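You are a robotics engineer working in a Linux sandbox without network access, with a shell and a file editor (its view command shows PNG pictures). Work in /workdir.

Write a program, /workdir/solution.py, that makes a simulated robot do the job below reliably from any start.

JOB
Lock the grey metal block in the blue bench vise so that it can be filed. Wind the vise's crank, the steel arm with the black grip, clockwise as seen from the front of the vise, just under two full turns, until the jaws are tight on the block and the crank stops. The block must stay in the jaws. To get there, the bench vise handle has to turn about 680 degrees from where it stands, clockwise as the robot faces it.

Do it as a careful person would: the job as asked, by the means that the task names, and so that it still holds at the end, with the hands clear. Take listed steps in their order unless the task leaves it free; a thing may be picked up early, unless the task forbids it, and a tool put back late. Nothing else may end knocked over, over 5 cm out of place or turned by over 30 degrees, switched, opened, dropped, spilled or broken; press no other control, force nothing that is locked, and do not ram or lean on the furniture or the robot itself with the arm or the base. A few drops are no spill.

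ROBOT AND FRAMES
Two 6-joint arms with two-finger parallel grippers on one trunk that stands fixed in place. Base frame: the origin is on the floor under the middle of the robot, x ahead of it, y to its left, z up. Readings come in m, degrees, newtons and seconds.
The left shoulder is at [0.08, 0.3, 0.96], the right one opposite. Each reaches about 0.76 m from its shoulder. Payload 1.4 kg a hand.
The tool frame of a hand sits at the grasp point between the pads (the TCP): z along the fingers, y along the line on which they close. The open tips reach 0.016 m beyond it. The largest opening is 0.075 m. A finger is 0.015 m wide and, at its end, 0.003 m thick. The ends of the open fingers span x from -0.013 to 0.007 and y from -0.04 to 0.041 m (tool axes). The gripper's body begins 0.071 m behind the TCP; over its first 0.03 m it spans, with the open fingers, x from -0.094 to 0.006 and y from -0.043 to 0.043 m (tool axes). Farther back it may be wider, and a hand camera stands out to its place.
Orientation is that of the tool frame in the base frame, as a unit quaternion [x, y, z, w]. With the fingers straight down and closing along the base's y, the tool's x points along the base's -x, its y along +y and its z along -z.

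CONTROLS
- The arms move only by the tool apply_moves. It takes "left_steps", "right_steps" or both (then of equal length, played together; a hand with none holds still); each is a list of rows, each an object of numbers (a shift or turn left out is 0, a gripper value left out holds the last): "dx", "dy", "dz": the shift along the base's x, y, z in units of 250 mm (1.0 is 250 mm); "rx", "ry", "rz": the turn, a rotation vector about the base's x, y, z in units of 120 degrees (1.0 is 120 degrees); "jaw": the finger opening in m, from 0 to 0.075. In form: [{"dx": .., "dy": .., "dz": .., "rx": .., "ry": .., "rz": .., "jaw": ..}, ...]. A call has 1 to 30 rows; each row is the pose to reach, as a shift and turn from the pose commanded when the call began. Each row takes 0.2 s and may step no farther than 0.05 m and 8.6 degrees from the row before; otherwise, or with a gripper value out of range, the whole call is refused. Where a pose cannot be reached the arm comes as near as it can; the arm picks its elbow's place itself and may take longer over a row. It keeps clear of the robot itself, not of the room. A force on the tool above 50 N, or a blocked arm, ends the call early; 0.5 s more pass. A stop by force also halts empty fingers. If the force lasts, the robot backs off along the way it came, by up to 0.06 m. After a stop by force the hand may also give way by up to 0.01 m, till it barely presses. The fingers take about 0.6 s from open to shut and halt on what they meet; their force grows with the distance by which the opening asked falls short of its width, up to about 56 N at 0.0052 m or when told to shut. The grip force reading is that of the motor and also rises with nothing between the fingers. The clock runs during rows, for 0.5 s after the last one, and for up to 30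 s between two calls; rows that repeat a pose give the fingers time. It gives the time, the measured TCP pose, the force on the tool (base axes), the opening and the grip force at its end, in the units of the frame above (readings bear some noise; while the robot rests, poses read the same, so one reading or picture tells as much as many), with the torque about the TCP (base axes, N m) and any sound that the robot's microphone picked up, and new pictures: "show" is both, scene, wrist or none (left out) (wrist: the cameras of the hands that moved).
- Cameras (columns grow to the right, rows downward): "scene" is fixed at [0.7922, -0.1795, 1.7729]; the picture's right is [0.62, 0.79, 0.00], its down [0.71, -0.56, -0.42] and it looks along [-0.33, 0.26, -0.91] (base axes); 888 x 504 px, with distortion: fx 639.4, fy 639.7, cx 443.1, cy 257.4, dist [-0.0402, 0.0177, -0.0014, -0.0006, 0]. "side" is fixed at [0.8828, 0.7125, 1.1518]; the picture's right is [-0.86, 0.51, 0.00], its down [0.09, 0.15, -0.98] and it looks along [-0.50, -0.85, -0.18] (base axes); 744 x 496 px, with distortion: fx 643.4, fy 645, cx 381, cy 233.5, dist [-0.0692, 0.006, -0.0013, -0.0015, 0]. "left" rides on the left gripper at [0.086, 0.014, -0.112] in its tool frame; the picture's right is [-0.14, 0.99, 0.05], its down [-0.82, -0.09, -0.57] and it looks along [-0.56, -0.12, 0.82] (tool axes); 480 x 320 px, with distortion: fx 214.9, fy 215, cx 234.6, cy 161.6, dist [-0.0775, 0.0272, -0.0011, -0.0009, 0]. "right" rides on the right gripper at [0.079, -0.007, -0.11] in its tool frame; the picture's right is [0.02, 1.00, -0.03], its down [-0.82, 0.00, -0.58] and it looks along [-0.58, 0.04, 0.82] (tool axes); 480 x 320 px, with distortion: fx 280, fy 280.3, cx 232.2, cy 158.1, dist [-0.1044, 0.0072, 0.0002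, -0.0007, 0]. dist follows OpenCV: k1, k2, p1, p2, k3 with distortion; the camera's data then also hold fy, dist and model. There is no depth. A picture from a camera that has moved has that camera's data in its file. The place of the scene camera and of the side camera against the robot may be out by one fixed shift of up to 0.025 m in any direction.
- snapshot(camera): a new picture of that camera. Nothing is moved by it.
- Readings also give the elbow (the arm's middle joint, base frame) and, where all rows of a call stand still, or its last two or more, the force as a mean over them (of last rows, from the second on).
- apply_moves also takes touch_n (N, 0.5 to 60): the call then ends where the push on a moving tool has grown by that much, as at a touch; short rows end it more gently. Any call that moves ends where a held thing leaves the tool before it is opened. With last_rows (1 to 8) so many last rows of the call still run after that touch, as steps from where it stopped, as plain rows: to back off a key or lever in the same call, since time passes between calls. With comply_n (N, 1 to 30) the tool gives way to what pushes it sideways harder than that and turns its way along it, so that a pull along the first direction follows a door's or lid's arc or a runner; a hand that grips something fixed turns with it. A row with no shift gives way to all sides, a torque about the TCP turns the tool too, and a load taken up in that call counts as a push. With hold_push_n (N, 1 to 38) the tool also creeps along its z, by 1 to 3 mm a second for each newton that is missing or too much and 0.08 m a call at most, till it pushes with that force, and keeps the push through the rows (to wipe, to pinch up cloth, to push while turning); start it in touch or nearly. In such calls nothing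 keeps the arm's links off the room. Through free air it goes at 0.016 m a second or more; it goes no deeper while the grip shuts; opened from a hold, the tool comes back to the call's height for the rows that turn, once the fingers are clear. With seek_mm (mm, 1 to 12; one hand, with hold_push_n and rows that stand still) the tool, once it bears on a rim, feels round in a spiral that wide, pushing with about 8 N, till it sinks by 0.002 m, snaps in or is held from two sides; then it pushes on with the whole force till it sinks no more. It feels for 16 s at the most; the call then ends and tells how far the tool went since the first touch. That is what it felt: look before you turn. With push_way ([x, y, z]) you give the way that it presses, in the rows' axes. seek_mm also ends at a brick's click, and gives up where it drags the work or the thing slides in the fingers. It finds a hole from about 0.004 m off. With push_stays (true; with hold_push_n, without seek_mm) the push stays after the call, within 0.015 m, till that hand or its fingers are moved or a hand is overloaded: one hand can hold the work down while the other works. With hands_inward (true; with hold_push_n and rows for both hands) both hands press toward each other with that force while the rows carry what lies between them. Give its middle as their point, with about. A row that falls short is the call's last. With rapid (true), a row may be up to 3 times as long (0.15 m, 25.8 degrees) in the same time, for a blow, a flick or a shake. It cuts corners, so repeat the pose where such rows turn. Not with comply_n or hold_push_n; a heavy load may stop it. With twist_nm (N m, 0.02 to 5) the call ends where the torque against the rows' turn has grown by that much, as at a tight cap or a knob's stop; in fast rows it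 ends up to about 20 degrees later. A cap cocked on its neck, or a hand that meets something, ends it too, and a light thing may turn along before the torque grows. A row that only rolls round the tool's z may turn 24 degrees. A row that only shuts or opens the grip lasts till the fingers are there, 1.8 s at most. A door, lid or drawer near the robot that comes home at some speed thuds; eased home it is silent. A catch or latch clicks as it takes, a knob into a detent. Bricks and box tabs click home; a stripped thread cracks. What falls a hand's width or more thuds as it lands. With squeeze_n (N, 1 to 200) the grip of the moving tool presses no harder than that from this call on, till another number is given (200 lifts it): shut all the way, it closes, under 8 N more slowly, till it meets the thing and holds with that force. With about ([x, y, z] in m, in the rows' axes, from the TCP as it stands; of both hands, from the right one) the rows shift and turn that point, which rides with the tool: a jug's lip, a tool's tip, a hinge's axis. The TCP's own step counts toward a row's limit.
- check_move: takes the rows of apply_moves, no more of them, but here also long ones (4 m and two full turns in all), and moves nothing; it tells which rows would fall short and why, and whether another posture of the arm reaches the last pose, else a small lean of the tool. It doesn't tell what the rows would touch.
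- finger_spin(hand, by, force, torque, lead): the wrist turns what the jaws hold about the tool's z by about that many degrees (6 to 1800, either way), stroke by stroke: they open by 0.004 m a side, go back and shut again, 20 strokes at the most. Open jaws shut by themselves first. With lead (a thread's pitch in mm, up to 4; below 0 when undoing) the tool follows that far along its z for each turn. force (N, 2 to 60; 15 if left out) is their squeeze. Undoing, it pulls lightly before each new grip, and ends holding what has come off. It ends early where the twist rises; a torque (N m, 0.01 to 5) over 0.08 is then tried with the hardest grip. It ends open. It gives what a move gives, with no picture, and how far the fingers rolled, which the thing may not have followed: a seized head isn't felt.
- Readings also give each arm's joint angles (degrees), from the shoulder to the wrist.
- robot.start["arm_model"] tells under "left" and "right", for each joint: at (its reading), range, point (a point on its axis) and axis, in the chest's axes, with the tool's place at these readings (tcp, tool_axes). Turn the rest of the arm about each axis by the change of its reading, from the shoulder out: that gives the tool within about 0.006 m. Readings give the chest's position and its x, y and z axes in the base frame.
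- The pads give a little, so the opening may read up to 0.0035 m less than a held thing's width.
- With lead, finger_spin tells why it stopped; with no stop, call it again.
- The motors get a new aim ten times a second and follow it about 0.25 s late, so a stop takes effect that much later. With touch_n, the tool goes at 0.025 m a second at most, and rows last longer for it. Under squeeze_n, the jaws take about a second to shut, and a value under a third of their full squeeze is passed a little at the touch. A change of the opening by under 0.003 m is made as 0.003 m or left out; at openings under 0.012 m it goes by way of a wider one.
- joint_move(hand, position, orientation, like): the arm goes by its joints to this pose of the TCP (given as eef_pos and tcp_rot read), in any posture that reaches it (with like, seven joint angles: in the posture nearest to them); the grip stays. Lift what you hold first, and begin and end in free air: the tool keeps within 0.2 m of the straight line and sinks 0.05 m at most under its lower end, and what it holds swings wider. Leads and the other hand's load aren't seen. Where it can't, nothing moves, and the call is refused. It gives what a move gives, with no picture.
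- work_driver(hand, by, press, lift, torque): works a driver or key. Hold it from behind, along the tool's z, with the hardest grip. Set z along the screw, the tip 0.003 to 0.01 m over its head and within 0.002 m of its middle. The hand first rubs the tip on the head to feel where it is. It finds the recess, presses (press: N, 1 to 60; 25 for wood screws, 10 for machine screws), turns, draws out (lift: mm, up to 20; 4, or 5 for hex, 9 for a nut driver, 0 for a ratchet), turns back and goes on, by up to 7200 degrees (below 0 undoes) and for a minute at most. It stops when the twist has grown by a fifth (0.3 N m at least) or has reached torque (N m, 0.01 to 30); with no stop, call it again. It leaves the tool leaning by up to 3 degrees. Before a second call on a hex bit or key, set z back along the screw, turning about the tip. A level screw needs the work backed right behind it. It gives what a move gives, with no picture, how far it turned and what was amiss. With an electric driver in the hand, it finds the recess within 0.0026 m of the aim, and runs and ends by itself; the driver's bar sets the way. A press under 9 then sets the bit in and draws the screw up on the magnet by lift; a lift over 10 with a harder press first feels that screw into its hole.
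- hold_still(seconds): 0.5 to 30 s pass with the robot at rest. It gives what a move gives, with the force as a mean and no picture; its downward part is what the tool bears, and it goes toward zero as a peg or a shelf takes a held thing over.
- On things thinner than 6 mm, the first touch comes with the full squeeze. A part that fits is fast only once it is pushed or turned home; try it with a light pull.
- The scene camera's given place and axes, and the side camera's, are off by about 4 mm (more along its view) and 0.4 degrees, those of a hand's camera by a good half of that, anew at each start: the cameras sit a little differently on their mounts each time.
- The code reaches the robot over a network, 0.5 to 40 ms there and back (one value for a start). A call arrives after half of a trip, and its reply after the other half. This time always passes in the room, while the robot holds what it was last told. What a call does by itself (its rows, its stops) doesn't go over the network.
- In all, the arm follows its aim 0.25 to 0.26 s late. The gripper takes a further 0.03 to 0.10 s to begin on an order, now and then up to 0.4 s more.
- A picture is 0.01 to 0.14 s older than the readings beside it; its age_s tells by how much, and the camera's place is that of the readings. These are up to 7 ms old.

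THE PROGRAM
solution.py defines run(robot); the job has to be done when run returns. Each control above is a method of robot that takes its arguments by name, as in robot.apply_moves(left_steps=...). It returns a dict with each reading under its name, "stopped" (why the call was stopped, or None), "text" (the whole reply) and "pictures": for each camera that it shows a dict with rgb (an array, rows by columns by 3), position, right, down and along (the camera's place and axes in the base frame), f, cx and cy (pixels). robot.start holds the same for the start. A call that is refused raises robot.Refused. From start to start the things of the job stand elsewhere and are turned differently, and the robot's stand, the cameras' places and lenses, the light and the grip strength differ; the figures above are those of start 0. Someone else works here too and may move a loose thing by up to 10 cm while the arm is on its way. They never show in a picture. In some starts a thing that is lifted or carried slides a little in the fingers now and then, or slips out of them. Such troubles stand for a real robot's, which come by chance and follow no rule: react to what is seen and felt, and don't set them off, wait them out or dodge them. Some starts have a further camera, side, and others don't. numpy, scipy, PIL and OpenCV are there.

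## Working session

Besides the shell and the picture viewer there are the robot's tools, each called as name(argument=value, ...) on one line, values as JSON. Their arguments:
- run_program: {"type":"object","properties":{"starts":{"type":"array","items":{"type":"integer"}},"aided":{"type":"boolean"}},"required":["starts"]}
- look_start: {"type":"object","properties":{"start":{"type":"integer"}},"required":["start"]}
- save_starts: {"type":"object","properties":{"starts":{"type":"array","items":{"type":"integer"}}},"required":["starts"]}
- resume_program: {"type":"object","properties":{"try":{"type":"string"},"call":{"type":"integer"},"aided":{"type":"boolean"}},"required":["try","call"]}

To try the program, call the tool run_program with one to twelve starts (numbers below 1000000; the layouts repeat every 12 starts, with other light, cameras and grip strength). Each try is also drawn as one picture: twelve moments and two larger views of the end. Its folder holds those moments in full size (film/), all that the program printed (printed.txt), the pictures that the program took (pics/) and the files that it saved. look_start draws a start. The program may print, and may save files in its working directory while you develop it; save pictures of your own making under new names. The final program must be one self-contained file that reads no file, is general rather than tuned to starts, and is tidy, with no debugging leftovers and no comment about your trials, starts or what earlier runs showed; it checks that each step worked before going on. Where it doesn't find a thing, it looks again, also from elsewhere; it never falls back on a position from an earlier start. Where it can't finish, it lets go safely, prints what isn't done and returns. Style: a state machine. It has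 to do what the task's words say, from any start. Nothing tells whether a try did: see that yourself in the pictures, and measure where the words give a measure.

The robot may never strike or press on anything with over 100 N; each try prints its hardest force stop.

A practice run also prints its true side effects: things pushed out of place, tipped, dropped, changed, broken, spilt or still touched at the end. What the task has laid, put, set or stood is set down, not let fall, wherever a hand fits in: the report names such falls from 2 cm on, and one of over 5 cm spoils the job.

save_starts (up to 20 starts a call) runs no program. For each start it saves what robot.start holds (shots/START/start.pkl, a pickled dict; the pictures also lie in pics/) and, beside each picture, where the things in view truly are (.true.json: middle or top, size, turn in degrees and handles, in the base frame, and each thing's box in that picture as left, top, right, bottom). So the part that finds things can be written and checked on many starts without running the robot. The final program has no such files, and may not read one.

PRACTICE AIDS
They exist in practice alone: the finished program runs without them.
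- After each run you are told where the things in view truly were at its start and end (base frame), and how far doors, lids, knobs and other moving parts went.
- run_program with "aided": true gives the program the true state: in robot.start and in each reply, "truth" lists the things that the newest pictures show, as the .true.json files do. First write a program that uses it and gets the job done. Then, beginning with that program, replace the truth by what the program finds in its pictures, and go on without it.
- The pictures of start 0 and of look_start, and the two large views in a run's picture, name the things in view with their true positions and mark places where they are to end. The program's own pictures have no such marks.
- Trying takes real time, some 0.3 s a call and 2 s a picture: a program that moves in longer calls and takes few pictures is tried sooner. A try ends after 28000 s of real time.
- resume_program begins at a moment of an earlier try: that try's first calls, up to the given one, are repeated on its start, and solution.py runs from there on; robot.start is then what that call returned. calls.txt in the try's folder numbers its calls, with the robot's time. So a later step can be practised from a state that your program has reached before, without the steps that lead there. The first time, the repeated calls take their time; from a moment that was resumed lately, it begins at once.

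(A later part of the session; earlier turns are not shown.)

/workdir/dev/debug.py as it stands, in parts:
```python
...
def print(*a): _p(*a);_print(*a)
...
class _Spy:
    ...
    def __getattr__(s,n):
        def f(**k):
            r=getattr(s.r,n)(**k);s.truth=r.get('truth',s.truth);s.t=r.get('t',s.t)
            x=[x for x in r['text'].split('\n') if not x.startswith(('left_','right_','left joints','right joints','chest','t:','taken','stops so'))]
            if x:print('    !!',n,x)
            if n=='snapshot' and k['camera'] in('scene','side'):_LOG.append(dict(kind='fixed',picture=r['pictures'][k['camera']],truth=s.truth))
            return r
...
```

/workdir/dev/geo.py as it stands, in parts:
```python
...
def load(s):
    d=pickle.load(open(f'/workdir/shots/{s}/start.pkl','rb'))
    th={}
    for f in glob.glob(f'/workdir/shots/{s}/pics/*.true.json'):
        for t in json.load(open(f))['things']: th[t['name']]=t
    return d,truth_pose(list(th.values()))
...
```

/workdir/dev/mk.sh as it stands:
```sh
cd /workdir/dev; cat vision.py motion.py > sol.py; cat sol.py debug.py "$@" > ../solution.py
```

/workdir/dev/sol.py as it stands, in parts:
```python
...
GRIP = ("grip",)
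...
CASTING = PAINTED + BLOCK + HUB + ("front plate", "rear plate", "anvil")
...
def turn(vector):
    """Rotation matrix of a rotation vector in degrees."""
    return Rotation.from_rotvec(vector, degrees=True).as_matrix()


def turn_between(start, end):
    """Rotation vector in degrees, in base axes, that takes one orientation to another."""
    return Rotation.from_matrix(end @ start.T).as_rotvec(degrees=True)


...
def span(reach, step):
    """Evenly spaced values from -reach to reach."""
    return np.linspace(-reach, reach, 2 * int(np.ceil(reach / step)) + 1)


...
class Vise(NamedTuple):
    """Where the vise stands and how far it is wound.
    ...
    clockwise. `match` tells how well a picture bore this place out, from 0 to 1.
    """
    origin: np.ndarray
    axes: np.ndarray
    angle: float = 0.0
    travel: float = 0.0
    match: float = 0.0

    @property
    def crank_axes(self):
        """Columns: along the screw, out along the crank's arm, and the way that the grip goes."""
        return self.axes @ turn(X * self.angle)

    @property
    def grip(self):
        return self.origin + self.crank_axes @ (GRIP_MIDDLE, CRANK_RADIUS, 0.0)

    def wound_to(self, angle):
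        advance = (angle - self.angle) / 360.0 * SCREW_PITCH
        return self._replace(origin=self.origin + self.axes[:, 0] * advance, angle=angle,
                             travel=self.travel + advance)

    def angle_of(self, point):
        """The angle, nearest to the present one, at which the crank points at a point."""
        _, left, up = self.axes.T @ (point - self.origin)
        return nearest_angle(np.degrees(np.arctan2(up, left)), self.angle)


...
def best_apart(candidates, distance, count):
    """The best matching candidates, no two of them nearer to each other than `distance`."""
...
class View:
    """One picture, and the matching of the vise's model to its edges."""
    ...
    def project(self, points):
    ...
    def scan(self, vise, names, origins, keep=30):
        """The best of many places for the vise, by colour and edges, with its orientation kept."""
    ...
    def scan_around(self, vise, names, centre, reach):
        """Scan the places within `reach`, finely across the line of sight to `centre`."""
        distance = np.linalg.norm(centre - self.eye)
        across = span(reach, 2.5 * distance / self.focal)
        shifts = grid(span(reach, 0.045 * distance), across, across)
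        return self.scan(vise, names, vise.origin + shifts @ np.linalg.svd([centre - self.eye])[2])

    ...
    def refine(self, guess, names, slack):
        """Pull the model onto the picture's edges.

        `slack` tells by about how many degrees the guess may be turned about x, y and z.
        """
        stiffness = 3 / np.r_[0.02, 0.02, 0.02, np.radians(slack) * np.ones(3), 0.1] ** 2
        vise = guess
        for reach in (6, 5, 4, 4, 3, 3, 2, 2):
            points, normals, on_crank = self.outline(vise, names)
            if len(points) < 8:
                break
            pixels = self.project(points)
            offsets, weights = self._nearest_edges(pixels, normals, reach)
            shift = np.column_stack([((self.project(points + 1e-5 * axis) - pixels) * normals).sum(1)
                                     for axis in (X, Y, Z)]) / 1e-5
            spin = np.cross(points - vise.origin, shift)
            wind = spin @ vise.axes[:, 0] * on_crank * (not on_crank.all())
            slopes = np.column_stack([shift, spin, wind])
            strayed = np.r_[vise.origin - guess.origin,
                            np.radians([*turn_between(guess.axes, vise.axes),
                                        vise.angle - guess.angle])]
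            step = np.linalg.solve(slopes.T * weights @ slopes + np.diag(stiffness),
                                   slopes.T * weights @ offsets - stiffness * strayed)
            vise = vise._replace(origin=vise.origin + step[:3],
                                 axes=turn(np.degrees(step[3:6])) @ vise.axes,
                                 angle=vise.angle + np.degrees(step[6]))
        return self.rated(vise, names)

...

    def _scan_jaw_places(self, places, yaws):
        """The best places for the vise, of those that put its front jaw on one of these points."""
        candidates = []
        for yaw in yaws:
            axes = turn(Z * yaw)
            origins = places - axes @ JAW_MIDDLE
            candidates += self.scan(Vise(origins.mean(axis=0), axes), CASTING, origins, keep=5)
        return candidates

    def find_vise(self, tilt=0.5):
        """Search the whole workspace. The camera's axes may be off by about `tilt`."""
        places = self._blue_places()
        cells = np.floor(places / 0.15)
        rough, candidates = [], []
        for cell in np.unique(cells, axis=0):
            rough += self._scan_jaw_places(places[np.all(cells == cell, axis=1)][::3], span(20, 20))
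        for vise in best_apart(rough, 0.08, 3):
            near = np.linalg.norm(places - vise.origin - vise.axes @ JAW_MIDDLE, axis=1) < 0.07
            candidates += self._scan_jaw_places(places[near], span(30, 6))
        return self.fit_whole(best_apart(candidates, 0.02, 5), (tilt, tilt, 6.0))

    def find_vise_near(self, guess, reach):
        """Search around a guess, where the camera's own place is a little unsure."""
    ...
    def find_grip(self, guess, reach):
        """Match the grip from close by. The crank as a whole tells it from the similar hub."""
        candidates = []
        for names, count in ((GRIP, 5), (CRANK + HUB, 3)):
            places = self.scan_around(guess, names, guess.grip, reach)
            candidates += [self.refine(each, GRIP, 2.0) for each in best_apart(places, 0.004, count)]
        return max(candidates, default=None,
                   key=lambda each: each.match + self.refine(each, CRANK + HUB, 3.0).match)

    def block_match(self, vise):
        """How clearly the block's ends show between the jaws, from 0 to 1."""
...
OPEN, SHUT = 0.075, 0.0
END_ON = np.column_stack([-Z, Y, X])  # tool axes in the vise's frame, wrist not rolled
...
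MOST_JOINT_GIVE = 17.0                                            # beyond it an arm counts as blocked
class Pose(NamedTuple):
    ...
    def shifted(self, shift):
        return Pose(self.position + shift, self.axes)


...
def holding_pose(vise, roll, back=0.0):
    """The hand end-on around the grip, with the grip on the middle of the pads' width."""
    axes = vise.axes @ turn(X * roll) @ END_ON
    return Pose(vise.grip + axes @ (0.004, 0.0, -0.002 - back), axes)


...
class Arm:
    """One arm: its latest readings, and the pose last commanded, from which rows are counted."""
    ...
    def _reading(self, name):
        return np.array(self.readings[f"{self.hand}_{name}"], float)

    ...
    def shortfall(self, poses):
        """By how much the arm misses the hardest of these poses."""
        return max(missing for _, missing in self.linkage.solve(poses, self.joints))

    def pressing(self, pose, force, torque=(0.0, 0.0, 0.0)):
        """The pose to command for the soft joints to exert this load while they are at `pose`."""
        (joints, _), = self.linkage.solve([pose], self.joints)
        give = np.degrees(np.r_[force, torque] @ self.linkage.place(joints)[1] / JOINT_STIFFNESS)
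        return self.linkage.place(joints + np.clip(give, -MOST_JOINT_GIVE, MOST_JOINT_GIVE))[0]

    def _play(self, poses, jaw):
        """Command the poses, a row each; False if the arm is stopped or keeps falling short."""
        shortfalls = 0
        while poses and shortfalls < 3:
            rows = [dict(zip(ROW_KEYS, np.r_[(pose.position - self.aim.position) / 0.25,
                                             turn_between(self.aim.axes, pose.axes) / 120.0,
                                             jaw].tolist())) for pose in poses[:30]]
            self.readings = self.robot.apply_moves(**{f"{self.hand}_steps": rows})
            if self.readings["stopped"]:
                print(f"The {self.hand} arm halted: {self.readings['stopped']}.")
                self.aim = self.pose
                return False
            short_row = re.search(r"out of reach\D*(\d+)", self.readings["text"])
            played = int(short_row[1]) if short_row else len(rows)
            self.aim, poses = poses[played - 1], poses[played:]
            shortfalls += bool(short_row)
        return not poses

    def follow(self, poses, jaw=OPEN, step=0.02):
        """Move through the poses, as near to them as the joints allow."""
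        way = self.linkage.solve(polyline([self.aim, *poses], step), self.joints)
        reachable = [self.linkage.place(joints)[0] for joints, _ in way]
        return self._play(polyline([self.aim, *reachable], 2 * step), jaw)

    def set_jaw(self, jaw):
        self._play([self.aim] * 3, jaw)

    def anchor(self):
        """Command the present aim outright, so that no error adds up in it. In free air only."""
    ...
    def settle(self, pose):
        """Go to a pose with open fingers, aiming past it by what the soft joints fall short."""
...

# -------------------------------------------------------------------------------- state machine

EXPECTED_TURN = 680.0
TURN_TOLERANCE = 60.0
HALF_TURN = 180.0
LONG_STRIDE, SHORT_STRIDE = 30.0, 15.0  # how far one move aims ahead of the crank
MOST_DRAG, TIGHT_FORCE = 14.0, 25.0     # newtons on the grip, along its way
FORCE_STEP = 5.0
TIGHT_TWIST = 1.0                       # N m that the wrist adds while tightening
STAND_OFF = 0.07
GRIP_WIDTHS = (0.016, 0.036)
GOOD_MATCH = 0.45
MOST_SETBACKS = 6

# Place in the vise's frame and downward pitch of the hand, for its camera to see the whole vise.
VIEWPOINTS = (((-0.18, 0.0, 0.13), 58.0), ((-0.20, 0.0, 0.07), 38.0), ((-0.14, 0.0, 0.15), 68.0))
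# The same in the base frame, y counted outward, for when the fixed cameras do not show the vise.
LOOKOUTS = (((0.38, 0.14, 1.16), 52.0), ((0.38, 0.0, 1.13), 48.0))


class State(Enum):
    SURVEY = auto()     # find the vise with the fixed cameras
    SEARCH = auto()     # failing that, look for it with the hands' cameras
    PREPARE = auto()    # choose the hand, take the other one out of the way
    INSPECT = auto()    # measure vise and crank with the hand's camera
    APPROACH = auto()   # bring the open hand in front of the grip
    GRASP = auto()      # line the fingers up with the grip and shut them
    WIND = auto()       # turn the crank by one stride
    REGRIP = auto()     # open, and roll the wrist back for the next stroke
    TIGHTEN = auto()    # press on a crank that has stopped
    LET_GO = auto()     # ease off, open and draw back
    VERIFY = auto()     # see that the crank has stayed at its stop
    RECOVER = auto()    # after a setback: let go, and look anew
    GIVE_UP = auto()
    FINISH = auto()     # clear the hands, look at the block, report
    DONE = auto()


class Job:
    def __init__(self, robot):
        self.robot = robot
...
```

resume_program(try="016_start18", call=63, aided=true)

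```text
start 18: the program ran to its end; ended at 181 s after 67 calls; force stops 2, the hardest at 50 N; side effects: vise screw is still touched; picture: runs/017_start18/film.png
truly, at the start (base frame, m): bench vise handle middle [0.6, 0.043, 0.955], turned to -180.0 degrees (shut -4620.0, open 2880.0); aluminium block middle [0.734, 0.004, 1.005], turned -91.0 degrees; bench vise jaw middle [0.722, 0.004, 0.973], slid to -0.003 (shut -0.077, open 0.048)
truly, at the end (base frame, m): bench vise handle middle [0.611, 0.035, 0.933], turned to 502.8 degrees (shut -4620.0, open 2880.0); aluminium block middle [0.737, 0.004, 1.005], turned -91.0 degrees; bench vise jaw middle [0.733, 0.004, 0.973], slid to 0.0084 (shut -0.077, open 0.048); machine bench spark plug drawer middle [0.92, -0.09, 0.747], slid to 0.0 (shut 0.0, open 0.368)
truly, parts that move: bench vise handle turns from -4620 (shut) to 2880 (open) degrees: -180 at the start, -180.3 to 502.8 on the way, 502.8 at the end; bench vise jaw slides from -77 (shut) to 48 (open) mm: -3 at the start, -3 to 8.4 on the way, 8.4 at the end; machine bench spark plug drawer slides from 0 (shut) to 368 (open) mm: 0 at the start, 0 to 0 on the way, 0 at the end; machine bench socket drawer slides from 0 (shut) to 368 (open) mm: 0 at the start, 0 to 0 on the way, 0 at the end
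The right arm halted: stopped in row 1 (right hand): the arm was blocked (hand on something outside); the commanded pose is now the measured one.
slow False 17.0 [  4.4  -6.3  -5.2 -19.9 -11.3   9.9] 211 mm 42.3 deg [ -3.4  -5.9 -14.3] 21.9 [500.8]
slow False 18.0 [  4.7  -6.7  -5.4 -20.9 -12.   10.2] 221 mm 43.9 deg [-3.  -3.6 -2.7] 21.9 [501.0]
The right arm halted: stopped in row 1 (right hand): the arm was blocked (hand on something outside); the commanded pose is now the measured one.
notwist False 20.0 [  5.2  -6.9  -5.5 -18.5 -13.5   5. ] 217 mm 39.1 deg [-15.7 -18.5 -22.8] 21.9 [501.1]
notwist False 21.0 [  5.4  -7.2  -5.7 -19.3 -14.3   5.2] 227 mm 41.1 deg [-5.  -5.9 -4.1] 22.3 [501.1]
The right arm halted: stopped in row 1 (right hand): the force on the tool passed its limit at 50 N (the readings are from after the stop); the commanded pose is now the measured one.
clip10 False 26.0 [  6.7  -8.9  -7.1 -10.  -10.    6.5] 223 mm 35.5 deg [-21.8 -25.8 -36.1] 24.3 [502.0]
clip10 False 27.0 [  7.   -9.2  -7.3 -10.  -10.    6.8] 230 mm 36.4 deg [-10.3 -10.5  -9.9] 24.1 [502.2]
The right arm halted: stopped in row 1 (right hand): the arm was blocked (hand on something outside); the commanded pose is now the measured one.
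clip14 False 17.0 [  4.4  -6.3  -5.1 -14.  -11.4   9.9] 191 mm 37.1 deg [-23.6 -25.2 -28.5] 22.6 [502.3]
clip14 False 18.0 [  4.7  -6.7  -5.4 -14.  -12.1  10.2] 200 mm 38.4 deg [-9.2 -9.7 -6.7] 22.4 [502.3]
The right arm halted: stopped in row 3 (right hand): the force on the tool passed its limit at 50 N (the readings are from after the stop); the commanded pose is now the measured one.
clip14fast False 20.0 [  5.2  -7.4  -5.9 -14.  -13.4  10.7] 215 mm 40.5 deg [-27.  -29.9 -28.3] 22.4 [502.4]
clip14fast False 25.0 [  6.5  -9.1  -7.3 -14.  -14.   11.9] 249 mm 45.0 deg [ -9.8 -10.   -9.2] 22.6 [502.5]
The right arm halted: stopped in row 7 (right hand): the arm was blocked (hand on something outside); the commanded pose is now the measured one.
pad False 17.0 [  4.4  -6.3  -5.1 -19.5 -11.4   9.9] 208 mm 42.1 deg [-17.1 -19.5 -23.4] 22.4 [502.8]
pad False 18.0 [  4.7  -6.7  -5.4 -20.3 -12.1  10.2] 218 mm 43.9 deg [-8.1 -7.  -6.2] 22.8 [502.8]
```

```bash
cd /workdir/dev && python3 - <<'E'
s=open('vision.py').read()
s=s.replace('''    def _scan_jaw_places(self, places, yaws):''','''    def _scan_jaw_places(self, places, yaws, travel):''')
s=s.replace('''            candidates += self.scan(Vise(origins.mean(axis=0), axes), CASTING, origins, keep=5)
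''','''            vise = Vise(origins.mean(axis=0), axes, travel=travel)
            candidates += self.scan(vise, CASTING, origins, keep=5)
''')
s=s.replace("def find_vise(self, tilt=0.5):","def find_vise(self, tilt, travel):")
s=s.replace('''            rough += self._scan_jaw_places(places[np.all(cells == cell, axis=1)][::3], span(20, 20))
''','''            inside = np.all(cells == cell, axis=1)
            rough += self._scan_jaw_places(places[inside][::3], span(20, 20), travel)
''')
s=s.replace("self._scan_jaw_places(places[near], span(30, 6))","self._scan_jaw_places(places[near], span(30, 6), travel)")
s=s.replace('''            shift = np.column_stack([((self.project(points + 1e-5 * axis) - pixels) * normals).sum(1)
                                     for axis in (X, Y, Z)]) / 1e-5
''','''            nudged = self.project(points + 1e-5 * np.eye(3)[:, None])
            shift = ((nudged - pixels) * normals).sum(axis=2).T / 1e-5
''')
s=s.replace('''            places = self.scan_around(guess, names, guess.grip, reach)
            candidates += [self.refine(each, GRIP, 2.0) for each in best_apart(places, 0.004, count)]
''','''            places = best_apart(self.scan_around(guess, names, guess.grip, reach), 0.004, count)
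            candidates += [self.refine(each, GRIP, 2.0) for each in places]
''')
open('vision.py','w').write(s)

s=open('motion.py').read()
s=s[:s.index('# -------------------------------------------------------------------------------- state machine')]
import re
s=re.sub(r'MOST_JOINT_GIVE = .*\n','',s)
s=s.replace("joints + np.clip(give, -MOST_JOINT_GIVE, MOST_JOINT_GIVE))[0]","joints + give)[0]")
s=s.replace('''                print(f"The {self.hand} arm halted: {self.readings['stopped']}.")\n''','')
s=s.replace('''    @property
    def force(self):
        return self._reading("contact_force")

''','')
s+='''# -------------------------------------------------------------------------------- state machine

EXPECTED_TURN = 680.0
TURN_TOLERANCE = 40.0
HALF_TURN = 180.0
LONG_STRIDE, SHORT_STRIDE = 30.0, 15.0  # how far one move aims ahead of the crank
MOST_DRAG, TIGHT_FORCE = 14.0, 20.0     # newtons on the grip, along its way
FORCE_STEP = 5.0
TIGHT_TWIST = 1.0                       # N m that the wrist adds while tightening
STAND_OFF = 0.07
GRIP_WIDTHS = (0.016, 0.036)
GOOD_MATCH = 0.45
MOST_SETBACKS = 8

# Place in the vise's frame and downward pitch of the hand, for its camera to see the whole vise.
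VIEWPOINTS = (((-0.18, 0.0, 0.13), 58.0), ((-0.20, 0.0, 0.07), 38.0), ((-0.14, 0.0, 0.15), 68.0))
# The same in the base frame, y counted outward, for when the fixed cameras do not show the vise.
LOOKOUTS = (((0.38, 0.14, 1.16), 52.0), ((0.38, 0.0, 1.13), 48.0))


class State(Enum):
    SURVEY = auto()       # find the vise roughly
    PREPARE = auto()      # choose the hand, take the other one out of the way
    INSPECT = auto()      # measure vise and crank with the hand's camera
    APPROACH = auto()     # bring the open hand in front of the grip
    GRASP = auto()        # line the fingers up with the grip and shut them
    WIND = auto()         # turn the crank by one stride
    REGRIP = auto()       # open, and roll the wrist back for the next stroke
    TIGHTEN = auto()      # press on a stalled crank until it yields no more
    LET_GO = auto()       # ease off, open and draw back
    CHECK_CRANK = auto()  # see that the crank has stayed at its stop
    CHECK_BLOCK = auto()  # take the hand home, see that the block is in the jaws
    RECOVER = auto()      # after a setback: let go, to look anew
    GIVE_UP = auto()      # tell what is not done, take the hand home
    DONE = auto()


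def is_good(seen):
    return seen is not None and seen.match >= GOOD_MATCH


class Job:
    """The state machine. Each state is the method of its name and returns the next state."""

    def __init__(self, robot):
        self.robot = robot
        self.arms = [Arm(robot, "right"), Arm(robot, "left")]
        self.arm = self.arms[0]
        self.first_sightings = self.sightings(travel=0.0)
        self.vise = None          # the vise, level, at its place by the working arm's readings
        self.lean = np.eye(3)     # takes the hand's true orientation to the one that is read
        self.first_angle = None
        self.aimed_angle = 0.0
        self.roll_offset = 0.0    # the crank's angle at which the wrist is not rolled
        self.effort = 0.0         # the force asked of the arm along the grip's way
        self.at_crank = False
        self.touched = False      # whether the crank has been held since its angle was seen
        self.setbacks = 0
        self.trouble = None

    def run(self):
        state = State.SURVEY
        while state is not State.DONE:
            try:
                state = getattr(self, state.name.lower())()
            except self.robot.Refused as refusal:
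                if state is State.GIVE_UP:
                    print(f"Not done: the hand could not be taken clear ({refusal}).")
                    return
                state = self.setback(f"a move was refused ({refusal})")

    # -- progress

    @property
    def turned(self):
        return 0.0 if self.first_angle is None else self.vise.angle - self.first_angle

    def failure(self, trouble):
        self.trouble = trouble
        return State.GIVE_UP

    def setback(self, trouble):
        self.setbacks += 1
        if self.setbacks > MOST_SETBACKS:
            return self.failure(trouble)
        print(f"Trying again, as {trouble}.")
        return State.RECOVER

    # -- looking and feeling

    def view(self, camera):
        return View(self.robot.snapshot(camera=camera)["pictures"][camera])

    def overviews(self):
        """Views of the bench from one place after another, and how far each may be tilted."""
        for camera in ("scene", "side"):
            if camera in self.robot.start["pictures"]:
                yield self.view(camera), 0.5
        for ((x, out, z), pitch), arm in itertools.product(LOOKOUTS, self.arms):
            arm.follow([Pose(X * x + arm.outward * out + Z * z, turn(Y * pitch) @ END_ON)])
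            view = self.view(arm.hand)
            arm.follow([arm.home])
            yield view, 4.0

    def sightings(self, travel):
        """Those overviews that show the vise, each with the vise as it is seen there."""
        for view, tilt in self.overviews():
            seen = view.find_vise(tilt, travel)
            if is_good(seen):
                yield view, seen

    def viewpoint(self, number=0):
        place, pitch = VIEWPOINTS[number % len(VIEWPOINTS)]
        return Pose(self.vise.origin + self.vise.axes @ place,
                    self.vise.axes @ turn(Y * pitch) @ END_ON)

    def as_seen(self):
        """The vise where the hand's camera should show it."""
        tcp = self.arm.pose.position
        return self.vise._replace(origin=tcp + self.lean @ (self.vise.origin - tcp),
                                  axes=self.lean @ self.vise.axes)

    def as_read(self, point):
        """A point seen by the hand's camera, rid of the error in the hand's orientation."""
        tcp = self.arm.pose.position
        return tcp + self.lean.T @ (point - tcp)

    def measure_vise(self):
        """Look at vise and crank from one viewpoint after another until both are seen."""
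        for number in range(self.setbacks, self.setbacks + len(VIEWPOINTS)):
            if not self.arm.follow([self.viewpoint(number)]):
                continue
            self.arm.anchor()
            seen = self.view(self.arm.hand).find_vise_near(self.as_seen(), reach=0.06)
            if is_good(seen):
                self.lean = seen.axes @ self.vise.axes.T
                origin = self.as_read(seen.origin)
                self.vise = self.vise.wound_to(seen.angle)._replace(origin=origin)
                self.touched = False
                return True
        return False

    def measure_grip(self, reach):
        """Correct the crank's place by a look at its grip between the open fingers."""
        guess = self.as_seen()
        seen = self.view(self.arm.hand).find_grip(guess, reach)
        if not is_good(seen) or np.linalg.norm(seen.grip - guess.grip) > reach + 0.01:
            return False
        grip = self.as_read(seen.grip)
        vise = self.vise.wound_to(self.vise.angle_of(grip)) if self.touched else self.vise
        self.vise = vise._replace(origin=vise.origin + grip - vise.grip)
        return True

    def feel_crank(self):
        """Take the crank's angle from the hand that holds it; False if it does not hold it."""
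        tcp = self.arm.pose.position
        vise = self.vise.wound_to(self.vise.angle_of(tcp))
        held = (GRIP_WIDTHS[0] < self.arm.opening < GRIP_WIDTHS[1]
                and np.linalg.norm(tcp - vise.grip) < 0.035)
        if held:
            self.vise = vise
        return held

    # -- handling the crank

    def hand_pose(self, angle, roll=None, back=0.0, effort=0.0):
        """The pose to command for the crank at this angle, pressing it onward with `effort`."""
        vise = self.vise.wound_to(angle)
        pose = holding_pose(vise, angle - self.roll_offset if roll is None else roll, back)
        pose = Pose(pose.position, self.lean @ pose.axes)
        return self.arm.pressing(pose, effort * vise.crank_axes[:, 2]) if effort else pose

    def wrist_roll(self):
        return turn_between(END_ON, (self.lean @ self.vise.axes).T @ self.arm.pose.axes)[0]

    def plan_stroke(self):
        """Strokes run from one level position of the crank to the next, a pad pushing the grip."""
        self.roll_offset = HALF_TURN * (np.floor((self.vise.angle + 20.0) / HALF_TURN) + 0.5)

    def press(self, effort):
        """Lean on the crank and twist it in the way of winding; False if that blocks the arm."""
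        screw, _, onward = self.vise.crank_axes.T
        pose = self.arm.pressing(self.arm.pose, effort * onward, TIGHT_TWIST * screw)
        return self.arm.follow([pose], SHUT, step=0.012)

    def open_hand(self):
        """Ease off and open, still leaning a little onward so that the crank does not go back."""
        if self.feel_crank():
            at_ease = self.arm.pose.shifted(0.004 * self.vise.crank_axes[:, 2])
            self.arm.follow([at_ease], SHUT, step=0.012)
            self.feel_crank()
        self.arm.set_jaw(OPEN)
        return self.arm.opening > OPEN - 0.01

    def draw_back(self):
        """Let go of the crank and back the hand off along the screw."""
        if self.at_crank and self.open_hand():
            away = self.arm.aim.shifted(-STAND_OFF * self.vise.axes[:, 0])
            self.at_crank = not self.arm.follow([away], step=0.012)
        return not self.at_crank

    def go_home(self):
        """Take the working hand to where it began, on a way that is clear of the crank."""
        detour = [] if self.first_angle is None else [self.viewpoint()]
        return self.draw_back() and self.arm.follow([*detour, self.arm.home])

    # -- states

    def survey(self):
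        _, seen = next(self.first_sightings, (None, None))
        if seen is None:
            return self.failure("no camera shows the vise")
        self.vise = Vise(seen.origin, turn(Z * turn_between(np.eye(3), seen.axes)), seen.angle)
        return State.PREPARE

    def prepare(self):
        circle = [holding_pose(self.vise._replace(angle=middle + roll), roll)
                  for middle, rolls in ((90.0, span(90.0, 22.5)), (270.0, -span(90.0, 22.5)))
                  for roll in rolls]
        wrist = self.vise.origin - 0.3 * self.vise.axes[:, 0]
        idle, self.arm = sorted(self.arms, key=lambda arm: arm.outward @ wrist)
        if self.arm.shortfall(circle) > 0.015:
            return self.setback("the crank is seen out of reach")
        if not idle.follow([idle.home.shifted(0.10 * idle.outward - 0.05 * X + 0.03 * Z)]):
            return self.setback("the idle hand did not get out of the way")
        return State.INSPECT

    def inspect(self):
        if not self.measure_vise():
            return self.setback("the hand's camera does not show the vise with its crank")
        if self.first_angle is None:
            self.first_angle = self.vise.angle
        return State.APPROACH

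    def approach(self):
        self.plan_stroke()
        if not self.arm.follow([self.hand_pose(self.vise.angle, back=STAND_OFF)]):
            return self.setback("the hand was stopped on its way to the crank")
        if not self.measure_grip(reach=0.03):
            return self.setback("the grip is not seen in front of the hand")
        return State.GRASP

    def grasp(self):
        self.at_crank = True
        for _ in range(4):
            if not (self.arm.settle(self.hand_pose(self.vise.angle))
                    and self.measure_grip(reach=0.02)):
                return self.setback("the fingers did not get around the grip")
            miss = self.hand_pose(self.vise.angle).position - self.arm.pose.position
            if np.all(np.abs(miss @ self.arm.pose.axes) < (0.004, 0.008, 0.006)):
                break
        else:
            return self.setback("the pads did not line up with the grip")
        self.touched = True
        self.arm.set_jaw(SHUT)
        if not self.feel_crank():
            return self.setback("the fingers did not shut on the grip")
        self.aimed_angle = self.vise.angle
        return State.WIND

    def wind(self):
        before, stroke_end = self.vise.angle, self.roll_offset + HALF_TURN / 2
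        if self.turned > EXPECTED_TURN + HALF_TURN:
            return self.failure("the crank does not come to a stop")
        if before > stroke_end - 7.0:
            return State.REGRIP
        near_stop = self.turned > EXPECTED_TURN - 1.5 * LONG_STRIDE
        goal = min(before + (SHORT_STRIDE if near_stop else LONG_STRIDE), stroke_end + 6.0)
        angles = np.linspace(self.aimed_angle, goal, int(abs(goal - self.aimed_angle) / 6.0) + 2)
        arc = [self.hand_pose(angle, effort=self.effort) for angle in angles[1:]]
        moved = self.arm.follow(arc, SHUT, step=0.015)
        if not self.feel_crank():
            return self.setback("the grip has left the fingers")
        self.aimed_angle = goal
        if not moved or self.vise.angle < before + 3.0:
            return State.TIGHTEN
        lag = goal - self.vise.angle
        self.effort = np.clip(self.effort + 0.2 * (lag - 8.0), 0.0, MOST_DRAG)
        return State.WIND

    def regrip(self):
        if not self.open_hand():
            return self.setback("the fingers did not open")
        rolled = self.wrist_roll()
        self.plan_stroke()
        rolls = np.linspace(rolled, self.vise.angle - self.roll_offset, 26)
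        backs = 0.012 * np.sin(np.linspace(0.0, np.pi, len(rolls)))  # a finger passes the bar
        if not self.arm.follow([self.hand_pose(self.vise.angle, roll, back)
                                for roll, back in zip(rolls, backs)]):
            return self.setback("the wrist was stopped while rolling back")
        return State.GRASP

    def tighten(self):
        stalled_at, effort, yielding = self.vise.angle, self.effort, True
        while yielding:
            before, rising = self.vise.angle, effort < TIGHT_FORCE
            effort = min(effort + FORCE_STEP, TIGHT_FORCE)
            pressed = self.press(effort)
            if not self.feel_crank():
                return self.setback("the hand lost its hold while tightening")
            if self.vise.angle > stalled_at + LONG_STRIDE:
                self.aimed_angle, self.effort = self.vise.angle, min(effort, MOST_DRAG)
                return State.WIND
            yielding = pressed and (rising or self.vise.angle > before + 1.0)
        if self.turned < EXPECTED_TURN - TURN_TOLERANCE:
            return self.setback("the crank stops too early")
        return State.LET_GO

    def let_go(self):
        return State.CHECK_CRANK if self.draw_back() else self.setback("the hand did not come free")

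    def check_crank(self):
        stop = self.vise.angle
        if not self.measure_vise():
            return self.setback("the crank could not be seen after tightening")
        if self.vise.angle < stop - SHORT_STRIDE:
            return self.setback("the crank has gone back from its stop")
        print(f"The crank stands at its stop, after {self.turned:.0f} degrees.")
        return State.CHECK_BLOCK

    def check_block(self):
        if not self.go_home():
            print("The hand is off the crank, but was stopped on its way home.")
        if any(view.block_match(seen) >= GOOD_MATCH
               for view, seen in self.sightings(self.vise.travel)):
            print("Done: the block is locked in the jaws.")
        else:
            print("Not done: the crank is tight, but the block is not seen in the jaws.")
        return State.DONE

    def recover(self):
        self.effort = 0.0
        if self.first_angle is None:
            return State.SURVEY if self.go_home() else self.setback("the hand did not get home")
        return State.INSPECT if self.draw_back() else self.setback("the hand did not come free")

    def give_up(self):
        print(f"Not done: the block is not known to be locked, as {self.trouble}. "
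              f"The crank has been turned by {self.turned:.0f} degrees.")
        self.go_home()
        return State.DONE


def run(robot):
    Job(robot).run()
'''
open('motion.py','w').write(s)
d=open('debug.py').read()
d=d.replace("a.force","a._reading('contact_force')").replace("if x:print('    !!',n,x)","if x:(_p if 'blocked' in x[0] and _J.turned>660 else print)('    !!',n,x)")
open('debug.py','w').write(d)
E
sh mk.sh; python3 -c "
from sol import *
from geo import load
d,_=load(0);p=dict(d['pictures']['scene'])
for im in (p['rgb']*0+100,p['rgb'][...,::-1].copy(),(p['rgb']*0+np.array([50,80,160])).astype(np.uint8)):
    import time;t=time.time();p['rgb']=im;print(View(p).find_vise(.5,0.),time.time()-t)
"; awk 'length>100' sol.py; wc -l sol.py
```

```text
None 0.06584787368774414
Vise(origin=array([0.46427826, 0.39639945, 0.84287858]), axes=array([[ 9.34437796e-01, -3.56045076e-01,  7.60981576e-03],
       [ 3.56036617e-01,  9.34468701e-01,  2.48465967e-03],
       [-7.99578549e-03,  3.87613152e-04,  9.99967958e-01]]), angle=np.float64(138.30414765064856), travel=0.0, match=0.1855744369049036) 5.838383436203003
Vise(origin=array([0.78812756, 0.20485088, 1.07661572]), axes=array([[ 0.9781476 , -0.20791169,  0.        ],
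       [ 0.20791169,  0.9781476 ,  0.        ],
       [ 0.        ,  0.        ,  1.        ]]), angle=np.float64(-180.0), travel=0.0, match=0.0) 6.6694488525390625
945 sol.py
```

run_program(starts=[24,25,26,27,28,29,30,31,32,33,34,35])

```text
start 24: the program ran to its end; ended at 125 s after 81 calls; force stops 0; side effects: none; picture: runs/018_start24/film.png
truly, at the start (base frame, m): bench vise handle middle [0.605, 0.071, 0.947], turned to -180.0 degrees (shut -4620.0, open 2880.0); aluminium block middle [0.74, 0.036, 0.997], turned -89.0 degrees; bench vise jaw middle [0.728, 0.036, 0.966], slid to -0.003 (shut -0.077, open 0.048)
truly, at the end (base frame, m): bench vise handle middle [0.616, 0.063, 0.924], turned to 501.0 degrees (shut -4620.0, open 2880.0); aluminium block middle [0.743, 0.036, 0.997], turned -89.0 degrees; bench vise jaw middle [0.739, 0.036, 0.966], slid to 0.0083 (shut -0.077, open 0.048)
truly, parts that move: bench vise handle turns from -4620 (shut) to 2880 (open) degrees: -180 at the start, -180 to 501 on the way, 501 at the end; bench vise jaw slides from -77 (shut) to 48 (open) mm: -3 at the start, -3 to 8.3 on the way, 8.3 at the end; machine bench spark plug drawer slides from 0 (shut) to 368 (open) mm: 0 at the start, 0 to 0 on the way, 0 at the end; machine bench socket drawer slides from 0 (shut) to 368 (open) mm: 0 at the start, 0 to 0 on the way, 0 at the end
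The crank stands at its stop, after 680 degrees.
Done: the block is locked in the jaws.

start 25: the program ran to its end; ended at 122 s after 75 calls; force stops 0; side effects: none; picture: runs/018_start25/film.png
truly, at the start (base frame, m): bench vise handle middle [0.555, -0.088, 0.958], turned to -180.0 degrees (shut -4620.0, open 2880.0); aluminium block middle [0.685, -0.14, 1.008], turned -97.0 degrees; bench vise jaw middle [0.673, -0.139, 0.977], slid to -0.003 (shut -0.077, open 0.048)
truly, at the end (base frame, m): bench vise handle middle [0.565, -0.097, 0.936], turned to 501.6 degrees (shut -4620.0, open 2880.0); aluminium block middle [0.688, -0.14, 1.008], turned -97.0 degrees; bench vise jaw middle [0.684, -0.14, 0.977], slid to 0.0084 (shut -0.077, open 0.048); lift table release knob middle [0.384, 0.659, 0.586], turned to 0.0 degrees (shut 0.0, open 90.0)
truly, parts that move: bench vise handle turns from -4620 (shut) to 2880 (open) degrees: -180 at the start, -180 to 501.6 on the way, 501.6 at the end; bench vise jaw slides from -77 (shut) to 48 (open) mm: -3 at the start, -3 to 8.4 on the way, 8.4 at the end; lift table release knob turns from 0 (shut) to 90 (open) degrees: 0 at the start, 0 to 0 on the way, 0 at the end; machine bench spark plug drawer slides from 0 (shut) to 368 (open) mm: 0 at the start, 0 to 0 on the way, 0 at the end; machine bench socket drawer slides from 0 (shut) to 368 (open) mm: 0 at the start, 0 to 0 on the way, 0 at the end
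The crank stands at its stop, after 682 degrees.
Done: the block is locked in the jaws.

start 26: the program ran to its end; ended at 129 s after 87 calls; force stops 0; side effects: none; picture: runs/018_start26/film.png
truly, at the start (base frame, m): bench vise handle middle [0.609, 0.029, 0.948], turned to -180.0 degrees (shut -4620.0, open 2880.0); aluminium block middle [0.74, -0.017, 0.998], turned -94.0 degrees; bench vise jaw middle [0.728, -0.016, 0.966], slid to -0.003 (shut -0.077, open 0.048)
truly, at the end (base frame, m): bench vise handle middle [0.619, 0.02, 0.925], turned to 501.6 degrees (shut -4620.0, open 2880.0); aluminium block middle [0.744, -0.017, 0.998], turned -94.0 degrees
truly, parts that move: bench vise handle turns from -4620 (shut) to 2880 (open) degrees: -180 at the start, -181.2 to 501.6 on the way, 501.6 at the end; bench vise jaw slides from -77 (shut) to 48 (open) mm: -3 at the start, -3 to 8.4 on the way, 8.4 at the end; machine bench spark plug drawer slides from 0 (shut) to 368 (open) mm: 0 at the start, 0 to 0 on the way, 0 at the end; machine bench socket drawer slides from 0 (shut) to 368 (open) mm: 0 at the start, 0 to 0 on the way, 0 at the end
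The crank stands at its stop, after 681 degrees.
Done: the block is locked in the jaws.

start 27: the program ran to its end; ended at 123 s after 79 calls; force stops 0; side effects: none; picture: runs/018_start27/film.png
truly, at the start (base frame, m): bench vise handle middle [0.606, -0.085, 0.958], turned to -180.0 degrees (shut -4620.0, open 2880.0); aluminium block middle [0.736, -0.136, 1.008], turned -96.0 degrees; bench vise jaw middle [0.724, -0.135, 0.976], slid to -0.003 (shut -0.077, open 0.048)
truly, at the end (base frame, m): bench vise handle middle [0.617, -0.094, 0.935], turned to 501.0 degrees (shut -4620.0, open 2880.0); aluminium block middle [0.739, -0.137, 1.008], turned -96.0 degrees; lift table pump handle middle [0.281, 0.741, 0.795], turned to 0.0 degrees (shut 0.0, open 40.0); bench vise jaw middle [0.736, -0.136, 0.976], slid to 0.0083 (shut -0.077, open 0.048); lift table release knob middle [0.432, 0.661, 0.586], turned to 0.0 degrees (shut 0.0, open 90.0)
truly, parts that move: bench vise handle turns from -4620 (shut) to 2880 (open) degrees: -180 at the start, -180 to 501 on the way, 501 at the end; bench vise jaw slides from -77 (shut) to 48 (open) mm: -3 at the start, -3 to 8.3 on the way, 8.3 at the end; lift table pump handle turns from 0 (shut) to 40 (open) degrees: 0 at the start, 0 to 0 on the way, 0 at the end; lift table release knob turns from 0 (shut) to 90 (open) degrees: 0 at the start, 0 to 0 on the way, 0 at the end; machine bench spark plug drawer slides from 0 (shut) to 368 (open) mm: 0 at the start, 0 to 0 on the way, 0 at the end; machine bench socket drawer slides from 0 (shut) to 368 (open) mm: 0 at the start, 0 to 0 on the way, 0 at the end
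The crank stands at its stop, after 681 degrees.
Done: the block is locked in the jaws.

start 28: the program ran to its end; ended at 123 s after 77 calls; force stops 0; side effects: none; picture: runs/018_start28/film.png
truly, at the start (base frame, m): bench vise handle middle [0.556, 0.03, 0.959], turned to -180.0 degrees (shut -4620.0, open 2880.0); aluminium block middle [0.693, 0.002, 1.009], turned -86.0 degrees; bench vise jaw middle [0.681, 0.001, 0.977], slid to -0.003 (shut -0.077, open 0.048)
truly, at the end (base frame, m): bench vise handle middle [0.567, 0.022, 0.936], turned to 501.4 degrees (shut -4620.0, open 2880.0); aluminium block middle [0.696, 0.002, 1.009], turned -86.0 degrees; bench vise jaw middle [0.692, 0.002, 0.977], slid to 0.0084 (shut -0.077, open 0.048)
truly, parts that move: bench vise handle turns from -4620 (shut) to 2880 (open) degrees: -180 at the start, -180 to 501.4 on the way, 501.4 at the end; bench vise jaw slides from -77 (shut) to 48 (open) mm: -3 at the start, -3 to 8.4 on the way, 8.4 at the end; machine bench spark plug drawer slides from 0 (shut) to 368 (open) mm: 0 at the start, 0 to 0 on the way, 0 at the end; machine bench socket drawer slides from 0 (shut) to 368 (open) mm: 0 at the start, 0 to 0 on the way, 0 at the end; bench grinder stone wheel turns from 0 (shut) to 360 (open) degrees: 0 at the start, 0 to 0 on the way, 0 at the end
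The crank stands at its stop, after 681 degrees.
Done: the block is locked in the jaws.

start 29: the program ran to its end; ended at 124 s after 78 calls; force stops 0; side effects: none; picture: runs/018_start29/film.png
truly, at the start (base frame, m): bench vise handle middle [0.612, -0.004, 0.945], turned to -180.0 degrees (shut -4620.0, open 2880.0); aluminium block middle [0.742, -0.056, 0.995], turned -96.0 degrees; bench vise jaw middle [0.73, -0.055, 0.963], slid to -0.003 (shut -0.077, open 0.048)
truly, at the end (base frame, m): bench vise handle middle [0.622, -0.014, 0.922], turned to 501.3 degrees (shut -4620.0, open 2880.0); aluminium block middle [0.745, -0.057, 0.995], turned -96.0 degrees; bench vise jaw middle [0.741, -0.056, 0.963], slid to 0.0084 (shut -0.077, open 0.048)
truly, parts that move: bench vise handle turns from -4620 (shut) to 2880 (open) degrees: -180 at the start, -180.3 to 501.3 on the way, 501.3 at the end; bench vise jaw slides from -77 (shut) to 48 (open) mm: -3 at the start, -3 to 8.4 on the way, 8.4 at the end; machine bench spark plug drawer slides from 0 (shut) to 368 (open) mm: 0 at the start, 0 to 0 on the way, 0 at the end; machine bench socket drawer slides from 0 (shut) to 368 (open) mm: 0 at the start, 0 to 0 on the way, 0 at the end
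    !! apply_moves ["right hand out of reach, approached as far as the arm can: row 11 (row 11: the arm can't take that pose from this posture; short by 0.01 m and 3.0 degrees)"]
The crank stands at its stop, after 681 degrees.
Done: the block is locked in the jaws.

start 30: the program ran to its end; ended at 123 s after 75 calls; force stops 0; side effects: none; picture: runs/018_start30/film.png
truly, at the start (base frame, m): bench vise handle middle [0.6, 0.043, 0.955], turned to -180.0 degrees (shut -4620.0, open 2880.0); aluminium block middle [0.734, 0.004, 1.005], turned -91.0 degrees; bench vise jaw middle [0.722, 0.004, 0.973], slid to -0.003 (shut -0.077, open 0.048)
truly, at the end (base frame, m): bench vise handle middle [0.611, 0.034, 0.932], turned to 501.4 degrees (shut -4620.0, open 2880.0); aluminium block middle [0.737, 0.004, 1.005], turned -91.0 degrees
truly, parts that move: bench vise handle turns from -4620 (shut) to 2880 (open) degrees: -180 at the start, -180 to 501.4 on the way, 501.4 at the end; bench vise jaw slides from -77 (shut) to 48 (open) mm: -3 at the start, -3 to 8.4 on the way, 8.4 at the end; machine bench spark plug drawer slides from 0 (shut) to 368 (open) mm: 0 at the start, 0 to 0 on the way, 0 at the end; machine bench socket drawer slides from 0 (shut) to 368 (open) mm: 0 at the start, 0 to 0 on the way, 0 at the end
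The crank stands at its stop, after 681 degrees.
Done: the block is locked in the jaws.

start 31: the program ran to its end; ended at 120 s after 73 calls; force stops 0; side effects: none; picture: runs/018_start31/film.png
truly, at the start (base frame, m): bench vise handle middle [0.567, -0.021, 0.959], turned to -180.0 degrees (shut -4620.0, open 2880.0); aluminium block middle [0.702, -0.059, 1.009], turned -90.0 degrees; bench vise jaw middle [0.69, -0.059, 0.978], slid to -0.003 (shut -0.077, open 0.048)
truly, at the end (base frame, m): bench vise handle middle [0.579, -0.03, 0.936], turned to 501.2 degrees (shut -4620.0, open 2880.0); aluminium block middle [0.705, -0.059, 1.009], turned -90.0 degrees; bench vise jaw middle [0.701, -0.059, 0.978], slid to 0.0084 (shut -0.077, open 0.048)
truly, parts that move: bench vise handle turns from -4620 (shut) to 2880 (open) degrees: -180 at the start, -180 to 501.2 on the way, 501.2 at the end; bench vise jaw slides from -77 (shut) to 48 (open) mm: -3 at the start, -3 to 8.4 on the way, 8.4 at the end; lift table pump handle turns from 0 (shut) to 40 (open) degrees: 0 at the start, 0 to 0 on the way, 0 at the end; machine bench spark plug drawer slides from 0 (shut) to 368 (open) mm: 0 at the start, 0 to 0 on the way, 0 at the end; machine bench socket drawer slides from 0 (shut) to 368 (open) mm: 0 at the start, 0 to 0 on the way, 0 at the end
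The crank stands at its stop, after 682 degrees.
Done: the block is locked in the jaws.

start 32: the program ran to its end; ended at 127 s after 83 calls; force stops 0; side effects: none; picture: runs/018_start32/film.png
truly, at the start (base frame, m): bench vise handle middle [0.621, -0.04, 0.946], turned to -180.0 degrees (shut -4620.0, open 2880.0); aluminium block middle [0.753, -0.086, 0.996], turned -94.0 degrees; bench vise jaw middle [0.741, -0.085, 0.964], slid to -0.003 (shut -0.077, open 0.048)
truly, at the end (base frame, m): bench vise handle middle [0.632, -0.049, 0.923], turned to 500.8 degrees (shut -4620.0, open 2880.0); aluminium block middle [0.756, -0.086, 0.996], turned -94.0 degrees; lift table pump handle middle [0.26, 0.771, 0.783], turned to 0.0 degrees (shut 0.0, open 40.0); bench vise jaw middle [0.752, -0.086, 0.964], slid to 0.0083 (shut -0.077, open 0.048)
truly, parts that move: bench vise handle turns from -4620 (shut) to 2880 (open) degrees: -180 at the start, -180.8 to 500.9 on the way, 500.8 at the end; bench vise jaw slides from -77 (shut) to 48 (open) mm: -3 at the start, -3 to 8.3 on the way, 8.3 at the end; lift table pump handle turns from 0 (shut) to 40 (open) degrees: 0 at the start, 0 to 0 on the way, 0 at the end; machine bench spark plug drawer slides from 0 (shut) to 368 (open) mm: 0 at the start, 0 to 0 on the way, 0 at the end; machine bench socket drawer slides from 0 (shut) to 368 (open) mm: 0 at the start, 0 to 0 on the way, 0 at the end
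The crank stands at its stop, after 681 degrees.
Done: the block is locked in the jaws.

start 33: the program ran to its end; ended at 128 s after 77 calls; force stops 0; side effects: none; picture: runs/018_start33/film.png
truly, at the start (base frame, m): bench vise handle middle [0.639, 0.0, 0.954], turned to -180.0 degrees (shut -4620.0, open 2880.0); aluminium block middle [0.769, -0.051, 1.004], turned -96.0 degrees; bench vise jaw middle [0.757, -0.05, 0.972], slid to -0.003 (shut -0.077, open 0.048)
truly, at the end (base frame, m): bench vise handle middle [0.649, -0.009, 0.931], turned to 501.1 degrees (shut -4620.0, open 2880.0); aluminium block middle [0.772, -0.052, 1.004], turned -96.0 degrees
truly, parts that move: bench vise handle turns from -4620 (shut) to 2880 (open) degrees: -180 at the start, -182 to 501.1 on the way, 501.1 at the end; bench vise jaw slides from -77 (shut) to 48 (open) mm: -3 at the start, -3 to 8.4 on the way, 8.3 at the end; machine bench spark plug drawer slides from 0 (shut) to 368 (open) mm: 0 at the start, 0 to 0 on the way, 0 at the end; machine bench socket drawer slides from 0 (shut) to 368 (open) mm: 0 at the start, 0 to 0 on the way, 0 at the end
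Trying again, as the grip is not seen in front of the hand.
The crank stands at its stop, after 682 degrees.
Done: the block is locked in the jaws.

start 34: the program ran to its end; ended at 134 s after 87 calls; force stops 0; side effects: none; picture: runs/018_start34/film.png
truly, at the start (base frame, m): bench vise handle middle [0.609, -0.069, 0.946], turned to -180.0 degrees (shut -4620.0, open 2880.0); aluminium block middle [0.74, -0.117, 0.996], turned -95.0 degrees; bench vise jaw middle [0.728, -0.116, 0.964], slid to -0.003 (shut -0.077, open 0.048)
truly, at the end (base frame, m): bench vise handle middle [0.62, -0.079, 0.922], turned to 499.4 degrees (shut -4620.0, open 2880.0); aluminium block middle [0.744, -0.117, 0.996], turned -95.0 degrees; bench vise jaw middle [0.74, -0.117, 0.964], slid to 0.0083 (shut -0.077, open 0.048); lift table release knob middle [0.415, 0.672, 0.574], turned to 0.0 degrees (shut 0.0, open 90.0)
truly, parts that move: bench vise handle turns from -4620 (shut) to 2880 (open) degrees: -180 at the start, -180 to 499.4 on the way, 499.4 at the end; bench vise jaw slides from -77 (shut) to 48 (open) mm: -3 at the start, -3 to 8.3 on the way, 8.3 at the end; lift table release knob turns from 0 (shut) to 90 (open) degrees: 0 at the start, 0 to 0 on the way, 0 at the end; machine bench spark plug drawer slides from 0 (shut) to 368 (open) mm: 0 at the start, 0 to 0 on the way, 0 at the end; machine bench socket drawer slides from 0 (shut) to 368 (open) mm: 0 at the start, 0 to 0 on the way, 0 at the end
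The crank stands at its stop, after 679 degrees.
Done: the block is locked in the jaws.

start 35: the program ran to its end; ended at 126 s after 79 calls; force stops 0; side effects: none; picture: runs/018_start35/film.png
truly, at the start (base frame, m): bench vise handle middle [0.626, 0.01, 0.956], turned to -180.0 degrees (shut -4620.0, open 2880.0); aluminium block middle [0.757, -0.04, 1.006], turned -96.0 degrees; bench vise jaw middle [0.745, -0.039, 0.974], slid to -0.003 (shut -0.077, open 0.048)
truly, at the end (base frame, m): bench vise handle middle [0.636, 0.0, 0.933], turned to 501.3 degrees (shut -4620.0, open 2880.0); aluminium block middle [0.76, -0.04, 1.006], turned -96.0 degrees; bench vise jaw middle [0.756, -0.04, 0.974], slid to 0.0084 (shut -0.077, open 0.048)
truly, parts that move: bench vise handle turns from -4620 (shut) to 2880 (open) degrees: -180 at the start, -184.9 to 501.3 on the way, 501.3 at the end; bench vise jaw slides from -77 (shut) to 48 (open) mm: -3 at the start, -3.1 to 8.4 on the way, 8.4 at the end; machine bench spark plug drawer slides from 0 (shut) to 368 (open) mm: 0 at the start, 0 to 0 on the way, 0 at the end; machine bench socket drawer slides from 0 (shut) to 368 (open) mm: 0 at the start, 0 to 0 on the way, 0 at the end
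The crank stands at its stop, after 682 degrees.
Done: the block is locked in the jaws.
```

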